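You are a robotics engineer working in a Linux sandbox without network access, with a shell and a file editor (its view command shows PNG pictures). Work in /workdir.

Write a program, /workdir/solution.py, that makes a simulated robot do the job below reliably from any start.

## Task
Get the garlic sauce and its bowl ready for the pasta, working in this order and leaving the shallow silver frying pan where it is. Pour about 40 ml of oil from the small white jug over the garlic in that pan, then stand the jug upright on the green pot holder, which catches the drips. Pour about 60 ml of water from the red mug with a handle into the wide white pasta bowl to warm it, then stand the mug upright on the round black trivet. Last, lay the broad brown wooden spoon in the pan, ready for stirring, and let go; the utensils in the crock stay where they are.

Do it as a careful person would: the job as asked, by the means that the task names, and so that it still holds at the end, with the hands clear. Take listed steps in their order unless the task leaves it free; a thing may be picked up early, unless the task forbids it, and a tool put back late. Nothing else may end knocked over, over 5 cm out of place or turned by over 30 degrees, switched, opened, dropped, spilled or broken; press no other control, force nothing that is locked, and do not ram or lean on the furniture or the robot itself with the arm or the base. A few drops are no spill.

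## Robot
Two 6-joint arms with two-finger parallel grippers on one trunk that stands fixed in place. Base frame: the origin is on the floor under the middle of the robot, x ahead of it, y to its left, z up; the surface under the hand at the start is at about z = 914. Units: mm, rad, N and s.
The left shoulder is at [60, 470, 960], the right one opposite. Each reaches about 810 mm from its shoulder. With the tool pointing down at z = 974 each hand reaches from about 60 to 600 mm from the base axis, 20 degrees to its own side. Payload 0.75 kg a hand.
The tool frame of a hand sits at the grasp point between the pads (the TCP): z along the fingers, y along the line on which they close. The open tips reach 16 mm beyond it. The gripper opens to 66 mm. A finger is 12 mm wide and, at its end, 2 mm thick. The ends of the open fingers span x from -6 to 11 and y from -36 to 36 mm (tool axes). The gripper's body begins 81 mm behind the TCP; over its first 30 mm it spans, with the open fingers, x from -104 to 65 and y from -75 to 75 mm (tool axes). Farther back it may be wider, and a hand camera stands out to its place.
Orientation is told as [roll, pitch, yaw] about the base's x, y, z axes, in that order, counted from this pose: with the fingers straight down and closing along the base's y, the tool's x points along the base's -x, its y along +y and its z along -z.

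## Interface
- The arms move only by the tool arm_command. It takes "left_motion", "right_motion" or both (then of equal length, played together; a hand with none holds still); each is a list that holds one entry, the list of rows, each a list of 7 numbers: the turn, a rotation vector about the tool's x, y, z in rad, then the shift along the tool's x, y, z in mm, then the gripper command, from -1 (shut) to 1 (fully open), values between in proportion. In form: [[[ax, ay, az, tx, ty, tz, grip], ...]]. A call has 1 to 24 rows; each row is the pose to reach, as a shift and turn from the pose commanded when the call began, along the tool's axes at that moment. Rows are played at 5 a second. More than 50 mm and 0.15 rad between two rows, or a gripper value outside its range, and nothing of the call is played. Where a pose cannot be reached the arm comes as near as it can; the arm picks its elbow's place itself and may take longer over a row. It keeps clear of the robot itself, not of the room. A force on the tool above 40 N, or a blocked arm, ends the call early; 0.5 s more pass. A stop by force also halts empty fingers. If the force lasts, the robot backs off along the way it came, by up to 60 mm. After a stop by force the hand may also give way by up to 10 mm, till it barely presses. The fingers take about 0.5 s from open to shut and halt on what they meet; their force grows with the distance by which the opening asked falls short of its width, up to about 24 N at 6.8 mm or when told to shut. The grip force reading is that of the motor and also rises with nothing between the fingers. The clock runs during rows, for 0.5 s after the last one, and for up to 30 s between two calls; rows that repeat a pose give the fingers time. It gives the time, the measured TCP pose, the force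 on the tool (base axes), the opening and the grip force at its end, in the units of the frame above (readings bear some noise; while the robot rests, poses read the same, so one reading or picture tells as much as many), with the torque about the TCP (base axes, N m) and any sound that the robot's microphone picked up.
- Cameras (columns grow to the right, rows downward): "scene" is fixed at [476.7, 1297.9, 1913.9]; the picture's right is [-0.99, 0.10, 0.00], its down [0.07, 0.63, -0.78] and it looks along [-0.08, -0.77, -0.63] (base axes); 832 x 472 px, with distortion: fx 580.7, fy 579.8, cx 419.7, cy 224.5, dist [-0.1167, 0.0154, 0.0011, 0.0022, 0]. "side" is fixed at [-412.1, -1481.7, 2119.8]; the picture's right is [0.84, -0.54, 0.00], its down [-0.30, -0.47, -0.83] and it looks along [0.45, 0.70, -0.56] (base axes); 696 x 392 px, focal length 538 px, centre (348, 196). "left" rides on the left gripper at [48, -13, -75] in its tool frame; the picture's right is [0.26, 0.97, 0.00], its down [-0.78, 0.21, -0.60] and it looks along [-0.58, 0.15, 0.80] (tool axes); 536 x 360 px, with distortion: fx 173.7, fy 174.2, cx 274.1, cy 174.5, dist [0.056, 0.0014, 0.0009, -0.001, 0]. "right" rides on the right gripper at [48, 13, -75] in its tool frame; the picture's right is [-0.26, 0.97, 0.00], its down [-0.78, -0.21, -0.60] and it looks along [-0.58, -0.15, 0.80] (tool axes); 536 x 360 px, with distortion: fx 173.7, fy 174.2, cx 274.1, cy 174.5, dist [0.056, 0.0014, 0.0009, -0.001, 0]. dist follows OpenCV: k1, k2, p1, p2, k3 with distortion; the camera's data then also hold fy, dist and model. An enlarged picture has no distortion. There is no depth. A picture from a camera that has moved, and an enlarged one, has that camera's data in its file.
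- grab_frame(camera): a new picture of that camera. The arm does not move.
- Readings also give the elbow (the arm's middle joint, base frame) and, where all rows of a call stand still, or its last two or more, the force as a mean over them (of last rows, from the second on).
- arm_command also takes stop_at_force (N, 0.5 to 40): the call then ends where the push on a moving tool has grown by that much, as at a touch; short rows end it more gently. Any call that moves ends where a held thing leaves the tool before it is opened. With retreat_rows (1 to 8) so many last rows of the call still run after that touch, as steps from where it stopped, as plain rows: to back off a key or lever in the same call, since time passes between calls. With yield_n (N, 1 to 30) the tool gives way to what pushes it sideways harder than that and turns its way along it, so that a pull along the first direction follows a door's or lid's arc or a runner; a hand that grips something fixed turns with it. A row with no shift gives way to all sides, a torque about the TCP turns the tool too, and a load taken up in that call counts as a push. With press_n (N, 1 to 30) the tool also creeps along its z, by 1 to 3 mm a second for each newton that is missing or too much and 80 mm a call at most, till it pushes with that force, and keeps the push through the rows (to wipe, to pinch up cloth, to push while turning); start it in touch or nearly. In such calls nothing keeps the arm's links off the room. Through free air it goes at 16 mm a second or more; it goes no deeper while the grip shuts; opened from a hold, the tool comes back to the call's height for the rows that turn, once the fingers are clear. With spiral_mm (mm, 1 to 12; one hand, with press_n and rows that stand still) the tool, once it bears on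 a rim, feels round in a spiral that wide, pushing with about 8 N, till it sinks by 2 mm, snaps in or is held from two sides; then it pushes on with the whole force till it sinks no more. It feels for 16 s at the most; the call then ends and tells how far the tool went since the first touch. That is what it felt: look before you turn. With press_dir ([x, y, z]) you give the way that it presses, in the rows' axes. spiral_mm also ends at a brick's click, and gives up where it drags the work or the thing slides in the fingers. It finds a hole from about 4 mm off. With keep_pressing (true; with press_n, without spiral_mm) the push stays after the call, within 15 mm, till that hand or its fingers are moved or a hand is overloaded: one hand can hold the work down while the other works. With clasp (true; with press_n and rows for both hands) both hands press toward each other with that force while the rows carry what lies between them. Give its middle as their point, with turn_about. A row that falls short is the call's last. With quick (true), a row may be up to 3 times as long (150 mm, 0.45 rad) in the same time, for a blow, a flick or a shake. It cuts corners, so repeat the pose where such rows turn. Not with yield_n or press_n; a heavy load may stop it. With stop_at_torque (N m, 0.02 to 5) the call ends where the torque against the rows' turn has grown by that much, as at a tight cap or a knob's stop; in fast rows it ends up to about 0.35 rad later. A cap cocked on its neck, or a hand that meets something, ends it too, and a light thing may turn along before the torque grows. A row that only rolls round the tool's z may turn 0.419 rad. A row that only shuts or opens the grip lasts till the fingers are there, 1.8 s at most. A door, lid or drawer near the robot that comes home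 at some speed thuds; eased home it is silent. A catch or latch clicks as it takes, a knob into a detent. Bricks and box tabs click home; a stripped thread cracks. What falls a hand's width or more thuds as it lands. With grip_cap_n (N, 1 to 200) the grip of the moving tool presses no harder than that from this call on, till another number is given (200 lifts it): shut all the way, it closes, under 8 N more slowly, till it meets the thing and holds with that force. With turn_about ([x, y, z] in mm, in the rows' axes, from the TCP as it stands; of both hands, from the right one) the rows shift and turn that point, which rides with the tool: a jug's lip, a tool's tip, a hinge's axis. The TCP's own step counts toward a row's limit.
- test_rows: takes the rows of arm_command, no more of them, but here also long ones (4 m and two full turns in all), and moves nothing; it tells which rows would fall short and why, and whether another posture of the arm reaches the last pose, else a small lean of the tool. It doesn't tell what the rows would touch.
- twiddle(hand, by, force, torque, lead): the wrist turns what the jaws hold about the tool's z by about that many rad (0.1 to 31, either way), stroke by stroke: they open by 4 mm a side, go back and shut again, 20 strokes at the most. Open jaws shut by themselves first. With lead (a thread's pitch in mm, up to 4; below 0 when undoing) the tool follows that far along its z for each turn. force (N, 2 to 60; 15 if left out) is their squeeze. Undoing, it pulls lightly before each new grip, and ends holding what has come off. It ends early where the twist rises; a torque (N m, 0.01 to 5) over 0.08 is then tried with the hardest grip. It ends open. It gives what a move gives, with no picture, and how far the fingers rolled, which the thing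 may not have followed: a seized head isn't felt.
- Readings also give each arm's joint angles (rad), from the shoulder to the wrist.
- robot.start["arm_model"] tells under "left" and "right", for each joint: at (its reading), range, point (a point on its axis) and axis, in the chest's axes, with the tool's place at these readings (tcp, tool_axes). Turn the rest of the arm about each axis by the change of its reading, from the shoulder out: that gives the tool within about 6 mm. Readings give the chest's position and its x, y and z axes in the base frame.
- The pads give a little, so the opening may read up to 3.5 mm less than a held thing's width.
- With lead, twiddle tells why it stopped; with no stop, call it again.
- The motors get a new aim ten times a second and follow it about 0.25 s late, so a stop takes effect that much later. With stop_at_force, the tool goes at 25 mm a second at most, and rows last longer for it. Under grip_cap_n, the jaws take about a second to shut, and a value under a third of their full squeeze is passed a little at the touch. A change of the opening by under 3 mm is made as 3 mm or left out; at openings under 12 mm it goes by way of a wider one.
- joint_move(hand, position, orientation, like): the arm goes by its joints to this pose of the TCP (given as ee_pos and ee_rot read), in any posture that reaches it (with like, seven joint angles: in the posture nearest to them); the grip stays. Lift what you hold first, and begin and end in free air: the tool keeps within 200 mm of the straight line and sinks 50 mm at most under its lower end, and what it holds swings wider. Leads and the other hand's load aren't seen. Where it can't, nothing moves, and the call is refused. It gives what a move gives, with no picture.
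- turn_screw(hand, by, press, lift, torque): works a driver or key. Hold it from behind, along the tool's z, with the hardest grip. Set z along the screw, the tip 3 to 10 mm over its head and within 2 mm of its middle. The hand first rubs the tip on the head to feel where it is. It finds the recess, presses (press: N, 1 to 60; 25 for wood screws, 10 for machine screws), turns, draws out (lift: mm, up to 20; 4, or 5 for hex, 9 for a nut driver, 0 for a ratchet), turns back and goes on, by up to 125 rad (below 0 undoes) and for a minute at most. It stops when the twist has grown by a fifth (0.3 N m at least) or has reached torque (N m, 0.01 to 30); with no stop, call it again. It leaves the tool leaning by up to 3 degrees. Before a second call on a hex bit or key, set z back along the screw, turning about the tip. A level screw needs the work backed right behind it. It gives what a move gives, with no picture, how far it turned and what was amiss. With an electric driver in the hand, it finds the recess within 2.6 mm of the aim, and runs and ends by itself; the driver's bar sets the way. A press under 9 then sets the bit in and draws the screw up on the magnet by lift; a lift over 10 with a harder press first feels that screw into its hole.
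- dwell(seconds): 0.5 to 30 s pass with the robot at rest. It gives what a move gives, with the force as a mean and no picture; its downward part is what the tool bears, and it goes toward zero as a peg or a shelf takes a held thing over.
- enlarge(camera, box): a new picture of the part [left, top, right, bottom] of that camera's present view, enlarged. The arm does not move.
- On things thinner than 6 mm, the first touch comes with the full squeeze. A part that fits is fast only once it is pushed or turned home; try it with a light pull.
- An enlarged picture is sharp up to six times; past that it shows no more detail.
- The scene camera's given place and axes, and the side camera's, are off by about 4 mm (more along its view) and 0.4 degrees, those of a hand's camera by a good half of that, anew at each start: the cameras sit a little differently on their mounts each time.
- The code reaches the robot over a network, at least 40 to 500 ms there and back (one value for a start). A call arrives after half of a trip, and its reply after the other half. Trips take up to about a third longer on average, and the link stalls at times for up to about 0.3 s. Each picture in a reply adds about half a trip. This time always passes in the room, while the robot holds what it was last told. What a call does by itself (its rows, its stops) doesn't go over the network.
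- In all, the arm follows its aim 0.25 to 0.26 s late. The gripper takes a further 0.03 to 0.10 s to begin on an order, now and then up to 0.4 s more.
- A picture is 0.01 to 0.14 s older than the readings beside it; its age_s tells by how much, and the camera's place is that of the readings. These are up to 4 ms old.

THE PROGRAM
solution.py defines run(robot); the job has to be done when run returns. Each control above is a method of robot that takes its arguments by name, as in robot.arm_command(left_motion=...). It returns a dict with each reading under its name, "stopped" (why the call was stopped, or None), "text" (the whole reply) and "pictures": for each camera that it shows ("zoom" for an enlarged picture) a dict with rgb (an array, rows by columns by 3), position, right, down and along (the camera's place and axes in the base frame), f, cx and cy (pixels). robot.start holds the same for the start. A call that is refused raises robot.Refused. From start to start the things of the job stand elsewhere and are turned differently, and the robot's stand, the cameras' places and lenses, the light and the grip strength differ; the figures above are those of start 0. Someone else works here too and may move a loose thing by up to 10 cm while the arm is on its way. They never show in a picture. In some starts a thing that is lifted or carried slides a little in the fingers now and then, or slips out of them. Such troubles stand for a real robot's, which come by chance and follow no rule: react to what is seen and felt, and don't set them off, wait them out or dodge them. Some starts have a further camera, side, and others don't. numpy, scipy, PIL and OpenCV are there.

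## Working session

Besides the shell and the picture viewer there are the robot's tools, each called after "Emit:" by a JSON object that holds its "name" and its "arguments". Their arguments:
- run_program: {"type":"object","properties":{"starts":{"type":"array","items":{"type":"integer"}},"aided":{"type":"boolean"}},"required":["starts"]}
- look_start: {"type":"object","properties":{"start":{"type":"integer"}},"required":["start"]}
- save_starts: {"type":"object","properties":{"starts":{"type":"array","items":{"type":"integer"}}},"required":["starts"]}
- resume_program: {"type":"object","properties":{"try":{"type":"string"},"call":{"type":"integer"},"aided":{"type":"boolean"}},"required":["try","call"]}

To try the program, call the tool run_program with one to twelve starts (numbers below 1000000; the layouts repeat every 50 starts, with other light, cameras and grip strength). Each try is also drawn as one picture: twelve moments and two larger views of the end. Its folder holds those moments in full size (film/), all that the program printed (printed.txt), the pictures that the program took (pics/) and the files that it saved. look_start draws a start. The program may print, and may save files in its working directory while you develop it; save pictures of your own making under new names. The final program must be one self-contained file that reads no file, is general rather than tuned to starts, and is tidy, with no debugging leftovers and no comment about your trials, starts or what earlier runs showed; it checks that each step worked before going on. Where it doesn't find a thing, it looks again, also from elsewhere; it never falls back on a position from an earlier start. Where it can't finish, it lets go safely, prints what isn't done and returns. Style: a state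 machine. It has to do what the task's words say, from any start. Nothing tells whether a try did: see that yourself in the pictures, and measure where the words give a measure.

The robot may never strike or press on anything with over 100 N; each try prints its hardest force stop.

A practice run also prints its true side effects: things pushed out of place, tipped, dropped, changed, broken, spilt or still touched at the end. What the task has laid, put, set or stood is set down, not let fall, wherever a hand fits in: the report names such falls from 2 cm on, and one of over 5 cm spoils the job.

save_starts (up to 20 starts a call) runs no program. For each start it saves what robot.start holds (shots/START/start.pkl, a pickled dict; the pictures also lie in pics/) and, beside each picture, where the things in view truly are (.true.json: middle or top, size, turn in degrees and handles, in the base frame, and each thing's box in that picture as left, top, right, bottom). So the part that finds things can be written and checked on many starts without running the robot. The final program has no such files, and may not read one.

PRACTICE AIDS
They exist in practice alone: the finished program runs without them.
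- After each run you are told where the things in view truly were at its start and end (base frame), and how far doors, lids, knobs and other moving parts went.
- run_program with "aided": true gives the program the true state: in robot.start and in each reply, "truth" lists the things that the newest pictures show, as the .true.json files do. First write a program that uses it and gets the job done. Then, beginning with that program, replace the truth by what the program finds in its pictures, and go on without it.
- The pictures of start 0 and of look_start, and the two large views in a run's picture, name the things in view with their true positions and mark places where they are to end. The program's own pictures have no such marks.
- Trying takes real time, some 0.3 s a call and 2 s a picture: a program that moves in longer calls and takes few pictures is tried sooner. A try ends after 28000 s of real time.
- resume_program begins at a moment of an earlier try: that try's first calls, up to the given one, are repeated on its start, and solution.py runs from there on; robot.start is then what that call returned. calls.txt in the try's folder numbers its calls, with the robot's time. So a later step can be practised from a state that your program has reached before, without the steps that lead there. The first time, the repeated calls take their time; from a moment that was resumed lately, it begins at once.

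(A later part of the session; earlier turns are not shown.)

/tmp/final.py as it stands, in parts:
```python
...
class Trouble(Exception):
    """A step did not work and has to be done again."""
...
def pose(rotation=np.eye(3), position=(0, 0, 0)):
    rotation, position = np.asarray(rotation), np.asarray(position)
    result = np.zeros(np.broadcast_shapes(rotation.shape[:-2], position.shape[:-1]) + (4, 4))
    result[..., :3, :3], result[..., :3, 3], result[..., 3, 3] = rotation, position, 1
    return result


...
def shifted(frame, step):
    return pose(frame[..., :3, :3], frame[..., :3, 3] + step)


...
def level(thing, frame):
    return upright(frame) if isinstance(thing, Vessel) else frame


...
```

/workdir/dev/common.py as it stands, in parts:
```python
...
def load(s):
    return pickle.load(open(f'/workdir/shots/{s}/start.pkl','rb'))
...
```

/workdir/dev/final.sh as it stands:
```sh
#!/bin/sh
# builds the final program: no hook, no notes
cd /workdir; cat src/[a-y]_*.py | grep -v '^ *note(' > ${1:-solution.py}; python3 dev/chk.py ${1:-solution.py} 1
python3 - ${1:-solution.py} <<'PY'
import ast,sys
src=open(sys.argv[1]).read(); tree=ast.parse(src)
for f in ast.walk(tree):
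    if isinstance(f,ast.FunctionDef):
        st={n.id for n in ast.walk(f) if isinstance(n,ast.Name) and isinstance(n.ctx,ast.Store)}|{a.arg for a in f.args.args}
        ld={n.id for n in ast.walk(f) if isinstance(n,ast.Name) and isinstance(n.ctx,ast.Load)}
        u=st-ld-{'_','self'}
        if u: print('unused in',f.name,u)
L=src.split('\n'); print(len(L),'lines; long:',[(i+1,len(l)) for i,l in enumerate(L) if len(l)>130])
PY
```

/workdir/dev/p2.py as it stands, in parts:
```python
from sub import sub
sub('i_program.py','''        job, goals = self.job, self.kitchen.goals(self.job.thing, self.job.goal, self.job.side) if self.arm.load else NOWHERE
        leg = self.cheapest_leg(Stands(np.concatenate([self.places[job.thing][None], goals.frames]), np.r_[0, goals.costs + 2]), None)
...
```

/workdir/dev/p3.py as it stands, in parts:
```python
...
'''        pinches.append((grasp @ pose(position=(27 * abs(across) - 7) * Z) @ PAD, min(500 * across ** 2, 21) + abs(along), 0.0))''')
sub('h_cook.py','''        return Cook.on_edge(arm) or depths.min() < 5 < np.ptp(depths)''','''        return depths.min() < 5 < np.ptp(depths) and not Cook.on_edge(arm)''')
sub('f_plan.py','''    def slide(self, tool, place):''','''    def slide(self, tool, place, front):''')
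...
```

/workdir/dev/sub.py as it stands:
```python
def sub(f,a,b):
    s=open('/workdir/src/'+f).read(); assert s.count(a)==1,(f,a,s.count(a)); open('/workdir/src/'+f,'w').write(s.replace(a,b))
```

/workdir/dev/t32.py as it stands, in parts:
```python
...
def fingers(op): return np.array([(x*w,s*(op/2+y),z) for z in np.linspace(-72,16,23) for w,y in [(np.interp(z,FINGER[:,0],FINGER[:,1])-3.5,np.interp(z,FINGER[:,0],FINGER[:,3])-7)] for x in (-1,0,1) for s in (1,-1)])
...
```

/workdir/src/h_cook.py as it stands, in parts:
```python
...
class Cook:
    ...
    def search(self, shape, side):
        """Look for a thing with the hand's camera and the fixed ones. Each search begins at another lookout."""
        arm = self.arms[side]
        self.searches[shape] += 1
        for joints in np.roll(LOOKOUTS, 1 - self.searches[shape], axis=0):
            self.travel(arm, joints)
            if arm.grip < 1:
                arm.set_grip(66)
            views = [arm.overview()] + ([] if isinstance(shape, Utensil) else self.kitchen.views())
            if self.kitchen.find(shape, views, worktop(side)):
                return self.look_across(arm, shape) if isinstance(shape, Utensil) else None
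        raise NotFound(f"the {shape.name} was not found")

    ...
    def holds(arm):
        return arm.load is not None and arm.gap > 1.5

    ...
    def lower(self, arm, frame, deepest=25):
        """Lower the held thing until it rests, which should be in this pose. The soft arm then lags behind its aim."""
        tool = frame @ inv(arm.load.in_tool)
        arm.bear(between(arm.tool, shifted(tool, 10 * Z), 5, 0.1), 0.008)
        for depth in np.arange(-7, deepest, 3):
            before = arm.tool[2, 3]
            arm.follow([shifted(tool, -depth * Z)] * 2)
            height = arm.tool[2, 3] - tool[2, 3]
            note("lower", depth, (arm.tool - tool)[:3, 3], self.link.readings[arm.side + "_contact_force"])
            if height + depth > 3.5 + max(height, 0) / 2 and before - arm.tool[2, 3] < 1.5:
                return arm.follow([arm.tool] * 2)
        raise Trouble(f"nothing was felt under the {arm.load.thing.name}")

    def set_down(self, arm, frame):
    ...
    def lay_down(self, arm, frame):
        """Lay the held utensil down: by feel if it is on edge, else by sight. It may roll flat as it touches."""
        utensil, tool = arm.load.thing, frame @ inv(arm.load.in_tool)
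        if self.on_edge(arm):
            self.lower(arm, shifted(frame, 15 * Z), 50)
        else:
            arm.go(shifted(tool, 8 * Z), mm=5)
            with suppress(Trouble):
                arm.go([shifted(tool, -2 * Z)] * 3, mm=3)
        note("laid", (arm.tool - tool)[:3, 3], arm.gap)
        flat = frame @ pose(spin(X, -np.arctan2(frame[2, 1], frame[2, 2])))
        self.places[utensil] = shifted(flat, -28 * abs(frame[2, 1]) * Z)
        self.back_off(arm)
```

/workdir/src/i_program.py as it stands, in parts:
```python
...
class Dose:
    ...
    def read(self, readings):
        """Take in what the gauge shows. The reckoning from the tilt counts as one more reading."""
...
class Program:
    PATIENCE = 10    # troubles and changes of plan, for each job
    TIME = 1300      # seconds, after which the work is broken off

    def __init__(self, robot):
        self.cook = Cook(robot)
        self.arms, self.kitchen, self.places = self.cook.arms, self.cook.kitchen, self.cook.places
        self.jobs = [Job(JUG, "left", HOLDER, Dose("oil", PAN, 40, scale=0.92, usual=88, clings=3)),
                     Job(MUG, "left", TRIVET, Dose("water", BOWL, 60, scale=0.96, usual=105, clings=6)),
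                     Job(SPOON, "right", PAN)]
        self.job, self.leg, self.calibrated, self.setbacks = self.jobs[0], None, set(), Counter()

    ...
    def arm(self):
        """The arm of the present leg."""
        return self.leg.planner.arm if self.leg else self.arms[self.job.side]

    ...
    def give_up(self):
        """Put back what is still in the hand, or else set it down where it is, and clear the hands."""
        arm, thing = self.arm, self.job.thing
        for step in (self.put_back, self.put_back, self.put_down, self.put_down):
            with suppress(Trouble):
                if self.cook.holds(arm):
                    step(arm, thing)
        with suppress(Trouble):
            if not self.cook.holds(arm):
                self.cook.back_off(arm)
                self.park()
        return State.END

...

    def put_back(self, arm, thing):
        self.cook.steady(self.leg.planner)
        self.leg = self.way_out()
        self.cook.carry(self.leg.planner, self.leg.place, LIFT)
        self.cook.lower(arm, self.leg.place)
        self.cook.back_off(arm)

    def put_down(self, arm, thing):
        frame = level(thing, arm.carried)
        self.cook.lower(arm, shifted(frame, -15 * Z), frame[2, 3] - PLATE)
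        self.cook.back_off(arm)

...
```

```bash
cd /workdir && python3 - <<'E'
import glob,re,numpy as np
from collections import Counter
cnt=Counter()
for d in sorted(glob.glob('runs/0[3-6]*/notes.txt')):
    L=open(d).read().split('\n')
    st=None; last=None; thing=None
    for l in L:
        m=re.search(r'STATE (\w+) (\w+)',l)
        if m:
            prev=st; st,thing=m.groups()
            if thing!='spoon': cnt[st]+=1
            if st=='TAKE': last=None
            continue
        m=re.search(r'in hand support ([\d.]+).*tip \[([^\]]*)\] tilt ([\d.]+) gap ([\d.]+)',l)
        if m and thing!='spoon':
            tip=np.array(m.group(2).split(),float)
            if last is not None and abs(tip[2]-last[2])>4 and float(m.group(1))>0.3:
                print(d[5:17],thing,st,'tip z %.0f -> %.0f'%(last[2],tip[2]),'tilt',m.group(3),'gap',m.group(4))
            if float(m.group(1))>0.3: last=tip
    p=open(d.replace('notes','printed')).read()
    for l in p.split('\n'):
        if 'left' in l and ('tool' in l or 'fingers' in l) or 'slipped' in l: print(d[5:17],'   >>',l[:120])
print(cnt)
E
```

```text
033_start53/    >> CARRY: the right arm stopped in row 24 (right hand): the held thing left the tool; the commanded pose is now the measure
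036_start8/n    >> PLACE: the right arm stopped in row 2 (right hand): the held thing left the tool; the commanded pose is now the measured
039_start3/n    >> GAUGE: the left arm stopped in row 3 (left hand): the force on the tool passed its limit at 40 N (the readings are from 
042_start16/    >> GAUGE: the left arm stopped in row 6 (left hand): the held thing left the tool; the commanded pose is now the measured o
042_start18/    >> TAKE: the left arm stopped in row 9 (left hand): the held thing left the tool; the commanded pose is now the measured on
044_start2/n    >> CARRY: the left arm stopped in row 3 (left hand): the force on the tool passed its limit at 40 N (the readings are from 
045_start16/ jug TAKE tip z 79 -> 94 tilt 6.9 gap 4.0
045_start30/ mug GAUGE tip z 80 -> 85 tilt 69.5 gap 3.4
045_start30/    >> CARRY: the left arm stopped in row 5 (left hand): the force on the tool passed its limit at 40 N (the readings are from 
045_start30/    >> CARRY: the left arm stopped in row 3 (left hand): the force on the tool passed its limit at 40 N (the readings are from 
045_start30/    >> RECOVER: the left arm stopped in row 3 (left hand): the force on the tool passed its limit at 40 N (the readings are fro
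045_start30/    >> RECOVER: the left arm stopped in row 3 (left hand): the force on the tool passed its limit at 40 N (the readings are fro
045_start30/    >> RECOVER: the left arm stopped in row 3 (left hand): the force on the tool passed its limit at 40 N (the readings are fro
045_start30/    >> PLACE: the left arm stopped in row 2 (left hand): the force on the tool passed its limit at 40 N (the readings are from 
045_start30/    >> RECOVER: the left arm stopped in row 3 (left hand): the force on the tool passed its limit at 40 N (the readings are fro
045_start30/    >> RECOVER: the left arm stopped in row 3 (left hand): the force on the tool passed its limit at 40 N (the readings are fro
046_start2/n mug RECOVER tip z 83 -> 88 tilt 7.8 gap 6.8
046_start2/n    >> TAKE: the left arm stopped in row 7 (left hand): the force on the tool passed its limit at 40 N (the readings are from a
046_start2/n    >> RECOVER: the left arm stopped in row 4 (left hand): the force on the tool passed its limit at 40 N (the readings are fro
046_start2/n    >> RECOVER: the left arm stopped in row 7 (left hand): the force on the tool passed its limit at 40 N (the readings are fro
046_start2/n    >> RECOVER: the left arm stopped in row 4 (left hand): the force on the tool passed its limit at 40 N (the readings are fro
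046_start2/n    >> RECOVER: the left arm stopped in row 7 (left hand): the force on the tool passed its limit at 40 N (the readings are fro
046_start2/n    >> RECOVER: the left arm stopped in row 5 (left hand): the force on the tool passed its limit at 40 N (the readings are fro
046_start2/n    >> RECOVER: the left arm stopped in row 4 (left hand): the force on the tool passed its limit at 40 N (the readings are fro
046_start2/n    >> RECOVER: the left arm stopped in row 4 (left hand): the force on the tool passed its limit at 40 N (the readings are fro
046_start2/n    >> RECOVER: the left arm stopped in row 4 (left hand): the force on the tool passed its limit at 40 N (the readings are fro
046_start2/n    >> RECOVER: the left arm stopped in row 4 (left hand): the force on the tool passed its limit at 40 N (the readings are fro
046_start2/n    >> RECOVER: the left arm stopped in row 4 (left hand): the force on the tool passed its limit at 40 N (the readings are fro
046_start30/ mug RECOVER tip z 86 -> 92 tilt 2.9 gap 6.3
046_start30/    >> TAKE: the left arm stopped in row 14 (left hand): the force on the tool passed its limit at 40 N (the readings are from 
046_start30/    >> CARRY: the left arm stopped in row 5 (left hand): the force on the tool passed its limit at 40 N (the readings are from 
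046_start30/    >> CARRY: the left arm stopped in row 5 (left hand): the force on the tool passed its limit at 40 N (the readings are from 
046_start30/    >> RECOVER: the left arm stopped in row 7 (left hand): the force on the tool passed its limit at 40 N (the readings are fro
046_start30/    >> RECOVER: the left arm stopped in row 7 (left hand): the force on the tool passed its limit at 40 N (the readings are fro
046_start30/    >> RECOVER: the left arm stopped in row 7 (left hand): the force on the tool passed its limit at 40 N (the readings are fro
046_start30/    >> RECOVER: the left arm stopped in row 7 (left hand): the force on the tool passed its limit at 40 N (the readings are fro
046_start30/    >> RECOVER: the left arm stopped in row 8 (left hand): the force on the tool passed its limit at 40 N (the readings are fro
046_start30/    >> PLACE: the left arm stopped in row 2 (left hand): the force on the tool passed its limit at 40 N (the readings are from 
048_start2/n mug TAKE tip z 86 -> 99 tilt 19.9 gap 6.1
049_start30/ mug TAKE tip z 87 -> 93 tilt 3.7 gap 5.9
049_start30/ mug TAKE tip z 88 -> 92 tilt 3.6 gap 5.9
049_start30/    >> PLACE: the left arm stopped in row 2 (left hand): the force on the tool passed its limit at 40 N (the readings are from 
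049_start30/    >> CARRY: the left arm stopped in row 6 (left hand): the force on the tool passed its limit at 40 N (the readings are from 
049_start30/    >> CARRY: the left arm stopped in row 4 (left hand): the force on the tool passed its limit at 40 N (the readings are from 
049_start30/    >> RECOVER: the left arm stopped in row 4 (left hand): the force on the tool passed its limit at 40 N (the readings are fro
049_start30/    >> RECOVER: the left arm stopped in row 4 (left hand): the force on the tool passed its limit at 40 N (the readings are fro
049_start30/    >> RECOVER: the left arm stopped in row 4 (left hand): the force on the tool passed its limit at 40 N (the readings are fro
050_start30/ mug TAKE tip z 76 -> 81 tilt 8.4 gap 6.5
052_start25/ mug GAUGE tip z 86 -> 91 tilt 1.1 gap 3.5
052_start30/ mug CARRY tip z 81 -> 87 tilt 10.1 gap 4.0
052_start30/    >> TAKE: the right arm stopped in row 4 (right hand): the held thing left the tool; the commanded pose is now the measured 
052_start39/ mug GAUGE tip z 79 -> 83 tilt 36.0 gap 5.7
053_start100    >> TAKE: the right arm stopped in row 3 (right hand): the held thing left the tool; the commanded pose is now the measured 
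053_start101 mug TAKE tip z 75 -> 98 tilt 11.7 gap 4.3
053_start101    >> CARRY: the right arm stopped in row 4 (right hand): the held thing left the tool; the commanded pose is now the measured
053_start110 jug GAUGE tip z 79 -> 93 tilt 62.1 gap 4.2
053_start110 jug CARRY tip z 93 -> 98 tilt 1.4 gap 3.8
054_start114    >> left joints allow a turn about the tool's z of: [2.793, -3.142]
054_start114    >> left joints allow a turn about the tool's z of: [2.793, -3.142]
055_start101    >> CARRY: the right arm stopped in row 22 (right hand): the held thing left the tool; the commanded pose is now the measure
055_start114    >> TAKE: the right arm stopped in row 8 (right hand): the held thing left the tool; the commanded pose is now the measured 
055_start115 mug POUR tip z 79 -> 74 tilt 66.6 gap 5.0
057_start127 jug TAKE tip z 76 -> 101 tilt 6.7 gap 4.2
060_start127 jug CARRY tip z 77 -> 82 tilt 2.9 gap 4.2
060_start129 jug GAUGE tip z 80 -> 85 tilt 74.2 gap 4.2
060_start138 jug TAKE tip z 79 -> 107 tilt 15.7 gap 2.8
060_start138    >> CARRY: the left arm stopped in row 15 (left hand): the held thing left the tool; the commanded pose is now the measured 
062_start180    >> CARRY: the left arm stopped in row 21 (left hand): the held thing left the tool; the commanded pose is now the measured 
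062_start184 jug TAKE tip z 75 -> 89 tilt 10.2 gap 4.0
062_start184    >> CARRY: the left arm stopped in row 6 (left hand): the held thing left the tool; the commanded pose is now the measured o
063_start209    >> CARRY: the left arm stopped in row 18 (left hand): the held thing left the tool; the commanded pose is now the measured 
Counter({'PLAN': 703, 'GAUGE': 443, 'CARRY': 398, 'SURVEY': 363, 'POUR': 293, 'APPROACH': 277, 'TAKE': 254, 'PLACE': 212, 'RECOVER': 129, 'CALIBRATE': 94, 'GIVE_UP': 13})
```

```bash
cd /workdir && cp -r src src_063 && cd dev && python3 - <<'E'
from sub import sub
sub('i_program.py','scale=0.96,','scale=0.975,')
sub('i_program.py','TIME = 1300 ','TIME = 2000 ')
sub('h_cook.py','''        """Lower the held thing until it rests, which should be in this pose. The soft arm then lags behind its aim."""
''','''        """Lower the held thing until it rests, which should be in this pose.

        The soft arm then lags behind its aim, unless the thing is a utensil that pivots in the fingers.
        """
''')
sub('h_cook.py','''        raise Trouble(f"nothing was felt under the {arm.load.thing.name}")
''','''        if isinstance(arm.load.thing, Vessel):
            raise Trouble(f"nothing was felt under the {arm.load.thing.name}")
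''')
sub('h_cook.py','self.lower(arm, shifted(frame, 15 * Z), 50)','self.lower(arm, shifted(frame, 15 * Z), 45)')
sub('i_program.py','''        arm, thing = self.arm, self.job.thing
        for step in (self.put_back, self.put_back, self.put_down, self.put_down):
            with suppress(Trouble):
                if self.cook.holds(arm):
                    step(arm, thing)
''','''        arm = self.arm
        for step in (self.put_back, self.put_back, self.put_down, self.put_down):
            with suppress(Trouble):
                if self.cook.holds(arm):
                    step(arm)
''')
sub('i_program.py','def put_back(self, arm, thing):','def put_back(self, arm):')
sub('i_program.py','''    def put_down(self, arm, thing):
        frame = level(thing, arm.carried)
''','''    def put_down(self, arm):
        frame = level(self.job.thing, arm.carried)
''')
E
cd /workdir; dev/final.sh /tmp/final.py; awk 'length>130 {print FILENAME": "FNR": "$0}' src/*.py | grep -v ' note('
```

```text
unused {'run'}
unused methods {'__init__', 'survey', 'plan', 'recover', 'give_up'}
unused attrs set()
unused in patch {'eye'}
unused in outline {'eye'}
unused in outline {'eye'}
unused in outline {'eye'}
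2103 lines; long: [(208, 132), (340, 132), (554, 133), (602, 134), (603, 133), (610, 133), (611, 132), (762, 134), (855, 135), (891, 137), (1081, 137), (1106, 142), (1158, 136), (1167, 140), (1175, 154), (1224, 134), (1226, 139), (1306, 133), (1308, 133), (1483, 134), (1588, 133), (1908, 131)]
src/b_pictures.py: 25:     `mask` and `hidden` tell which pixels and points the robot itself covers. `closer` takes an enlarged picture around some points.
src/b_pictures.py: 157:         return view.picture.edge_strength(view.pixels + np.tensordot(steps, view.slopes, (-1, -1)), view.normals, shape.kind, slack)
src/c_shapes.py: 148:         return joined([outline_of(self.reach * (out + steps * along) + self.middle, along + 0 * steps, out) for out, along in sides])
src/c_shapes.py: 196:              most_lean=0.3, marks=(55, 70, 84), kind=ANY, wet=lambda light, red, yellow: 0.5 + 0.5 * ramp(light - yellow / 2, 0, 0.1),
src/c_shapes.py: 197:              looks=lambda light, red, yellow: ramp(light, -1.0, -0.5) * ramp(yellow, 0.15, -0.05) * ramp(abs(red + 0.12), 0.5, 0.25))
src/c_shapes.py: 204: SPOON = Utensil("spoon", [(-152.5, -0.5), (-145.4, -8.4), (-127, -11.3), (-85.6, -10.8), (-39.5, -9.8), (-2.7, -10.5), (13.3, -13.1),
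src/c_shapes.py: 205:                           (27.1, -20.8), (48, -31.6), (75.7, -38.9), (103.2, -41.2), (128.5, -35.8), (145.3, -24.4), (151.7, -10.7),
src/d_search.py: 138:     for slide, swing in sorted(product((0, 12, 24), (0, 0.17, -0.17, 0.35, -0.35, 0.55, -0.55)), key=lambda g: g[0] / 50 + abs(g[1])):
src/e_arm.py: 37:         self.pinches = cache(lambda thing: rim_pinches(thing, self.mount[:3, 3]) if isinstance(thing, Vessel) else edge_pinches(thing))
src/e_arm.py: 73:         return [apply(self.carried, 1.2 * (self.load.thing.skin - self.load.thing.middle) + self.load.thing.middle)] if self.load else []
src/f_plan.py: 17:                        (234, -245, 234, -245, 70, 0, 945), (245, 245, 245, 245, 45, 0, 962), (380, 200, 380, 1000, 110, 0, 1110)], float)
src/f_plan.py: 42:         blocks = [(*a, *b, 6, 0, z + shape.height) for a, b in zip(rim, np.roll(rim, 1, 0))] + [(x, y, x, y, shape.reach, 0, z + shape.floor)]
src/f_plan.py: 94:     finger = np.array([(s * (6 + (16 - z) / 4), y, z) for s in (-1, 0, 1) for y in (-22, -12, -2, 2, 12, 22) for z in (16, 6, -4, -16)])
src/f_plan.py: 103:                     cost = 3 * max(abs(lean) - 0.3, 0) + 15 * max(abs(lean) - vessel.most_lean, 0) + 0.6 * abs(azimuth) * bool(vessel.spout)
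src/f_plan.py: 111:     for face, flip, across, along in product((0, np.pi), (0, np.pi), (0, 0.07, -0.07, 0.13, -0.13, 0.2, -0.2, 0.33, -0.33), np.linspace(-0.45, 0.45, 13)):
src/f_plan.py: 160:         """For each row of tool poses, with the thing's poses: 1 where all is roomy, below 0 where the row can't be passed through."""
src/f_plan.py: 162:         slack = np.minimum(slack, joints[..., 2] - (0.85 if pouring else 0.68) - 0.07 * self.care)    # a straight elbow reads false forces
src/f_plan.py: 242:                        arm_clearance(side, joints, tools, self.blocks, self.balls) - 8, place[0, 3] + steps[..., 0] - front - 55], 0)
src/f_plan.py: 244:         costs = np.maximum(norm(place[:3, 3] + steps - SHOULDER[side], axis=-1), 430) - 2 * np.minimum(free, rise * 2) + lengths / 10
src/g_kitchen.py: 99:             fit = fit_utensil(picture, utensil, [guess @ pose(spin(X, face + roll), slide * X) for face, roll, slide in variants], 10)
src/h_cook.py: 79:         fit = fit_utensil(picture, utensil, place @ pose(spin(X, np.add.outer([0, np.pi], [0, 0.25, -0.25, 0.5, -0.5]).ravel())), 10)
src/i_program.py: 105:                 print(f"Not done: about {job.dose.missing:.0f} ml of {job.dose.liquid} are missing in the {job.dose.target.name}.")
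```

```bash
cd /workdir && cat src/a_geometry.py | head -80; sed -n 1,59p src/c_shapes.py
```

```text
"""Oil over the garlic, water into the pasta bowl, wooden spoon into the pan.

Lengths are in mm, angles in rad, volumes in ml. A pose is a 4 x 4 matrix in the base frame.
"""
from collections import Counter, namedtuple
from contextlib import suppress
from copy import copy
from dataclasses import dataclass
from enum import Enum, auto
from functools import cache, cached_property, partial
from itertools import groupby, islice, product

import cv2
import numpy as np
from scipy.interpolate import CubicSpline, PchipInterpolator
from scipy.optimize import least_squares
from scipy.spatial.transform import Rotation

COUNTER, PLATE = 914.0, 833.0    # heights of the worktop and of the plate between the arms
X, Y, Z = np.eye(3)
inv = np.linalg.inv
norm = np.linalg.norm


class Trouble(Exception):
    """A step did not work and has to be done again."""
    weight = 1


class NotFound(Trouble):
    """A thing showed from none of the lookouts."""
    weight = 4


# ---------------------------------------------------------------- geometry

def rot(vector):
    vector = np.asarray(vector, float)
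    return Rotation.from_rotvec(vector.reshape(-1, 3)).as_matrix().reshape(vector.shape + (3,))


def rotvec(matrix):
    return Rotation.from_matrix(matrix).as_rotvec()


def pose(rotation=np.eye(3), position=(0, 0, 0)):
    rotation, position = np.asarray(rotation), np.asarray(position)
    result = np.zeros(np.broadcast_shapes(rotation.shape[:-2], position.shape[:-1]) + (4, 4))
    result[..., :3, :3], result[..., :3, 3], result[..., 3, 3] = rotation, position, 1
    return result


def spin(axis, angle):
    return rot(np.multiply.outer(angle, axis))


def apply(frame, points):
    return np.asarray(points, float) @ np.swapaxes(frame[..., :3, :3], -1, -2) + (
        frame[..., None, :3, 3] if frame.ndim > 2 else frame[:3, 3])


def shifted(frame, step):
    return pose(frame[..., :3, :3], frame[..., :3, 3] + step)


def turned(frame, vector, pivot):
    rotation = rot(vector)
    return pose(rotation @ frame[:3, :3], pivot + rotation @ (frame[:3, 3] - pivot))


def difference(a, b):
    """The turn and the shift, in base axes, that lead from pose a to pose b."""
    return np.r_[rotvec(b[:3, :3] @ a[:3, :3].T), b[:3, 3] - a[:3, 3]]


def nudged(frame, twist):
    return pose(rot(twist[:3]) @ frame[:3, :3], frame[:3, 3] + twist[3:])


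def between(a, b, mm, rad):
# ---------------------------------------------------------------- shapes

def tube(line, eye, half_width, half_depth):
    """Both sides of a thin bar along a line, as seen from the eye; its width lies along y."""
    tangents = np.gradient(line, axis=0)
    side = unit(np.cross(tangents, line - eye))
    reach = np.hypot(half_width * side[:, 1], half_depth * norm(side[:, ::2], axis=1))[:, None]
    return np.vstack([line + reach * side, line - reach * side]), np.vstack([tangents] * 2), np.vstack([side, -side])


class Vessel:
    """A round vessel. Its origin is the middle of its foot, and its handle points along x.

    `looks` rates its colours from 0 to 1, `wet` the step in colour from its liquid up to its wall.
    `marks` are the heights on the wall at which the liquid's edge is read. A pinch that leans along the rim by more
    than `most_lean` is too loose for pouring.
    """
    yaws, stands_out = np.zeros(1), False
    opening, gaps, play, least_support = 33, (2.5, 12), 6, 0.3

    def __init__(self, name, profile, wall, floor, spout, handle, section, most_lean, marks, kind, wet, looks):
        heights, radii = np.transpose(profile)
        self.name, self.wall, self.floor, self.spout, self.section, self.kind = name, wall, floor, spout, section, kind
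        self.height, self.reach, self.profile = heights[-1], radii.max(), PchipInterpolator(heights, radii)
        self.middle, self.most_lean, self.marks, self.wet, self.looks = 0.6 * self.height * Z, most_lean, marks, wet, looks
        self.hull = np.vstack([polar(radius, around(8), height) for radius, height in ((45, 0), (80, 60), (50, self.height))])
        bend = PchipInterpolator(np.linspace(0, 1, len(handle)), handle)(np.linspace(0, 1, 30))
        self.handle = np.insert(bend, 1, 0, axis=1)
        rings = [polar(self.profile(height) - 6, around(10), height) for height in (6, 35, 65, self.height - 6)]
        self.skin = np.vstack(rings + [self.handle[8:24:5]])

    @cached_property
    def plain(self):
        """The same vessel without handle and spout: it looks alike however it is turned."""
        plain = copy(self)
        plain.handle, plain.spout = [], 0.0
        return plain

    def radius(self, height, angle):
        height = np.clip(height, 0, self.height)
        flare = np.clip((height - self.height + 21) / 21, 0, 1) ** 1.5
        return self.profile(height) + self.spout * flare * np.exp(-(wrap(angle - np.pi) / 0.345) ** 2)

    def rim(self, angle):
        return polar(self.radius(self.height, angle) - self.wall / 2, angle, self.height - self.wall / 2)

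    def patch(self, eye):
        heights = np.repeat([25, 40, 55, 70], 5)
        return polar(self.profile(heights), bearing(eye) + np.tile(np.linspace(-0.8, 0.8, 5), 4), heights)

    def inner_wall(self, height, angle):
        return polar(self.radius(height, angle) - self.wall, angle, height)

    def open_to(self, points, eye):
        """Which points of the inner wall the eye sees through the mouth."""
        flat = points.reshape(-1, 3)
        facing = (unit(flat * [1, 1, 0]) * unit(flat - eye)).sum(1) > 0.1
        return (facing & ~(self.depth_inside(flat, eye)[:, 2:] < self.wall + 1).any(1)).reshape(points.shape[:-1])
```

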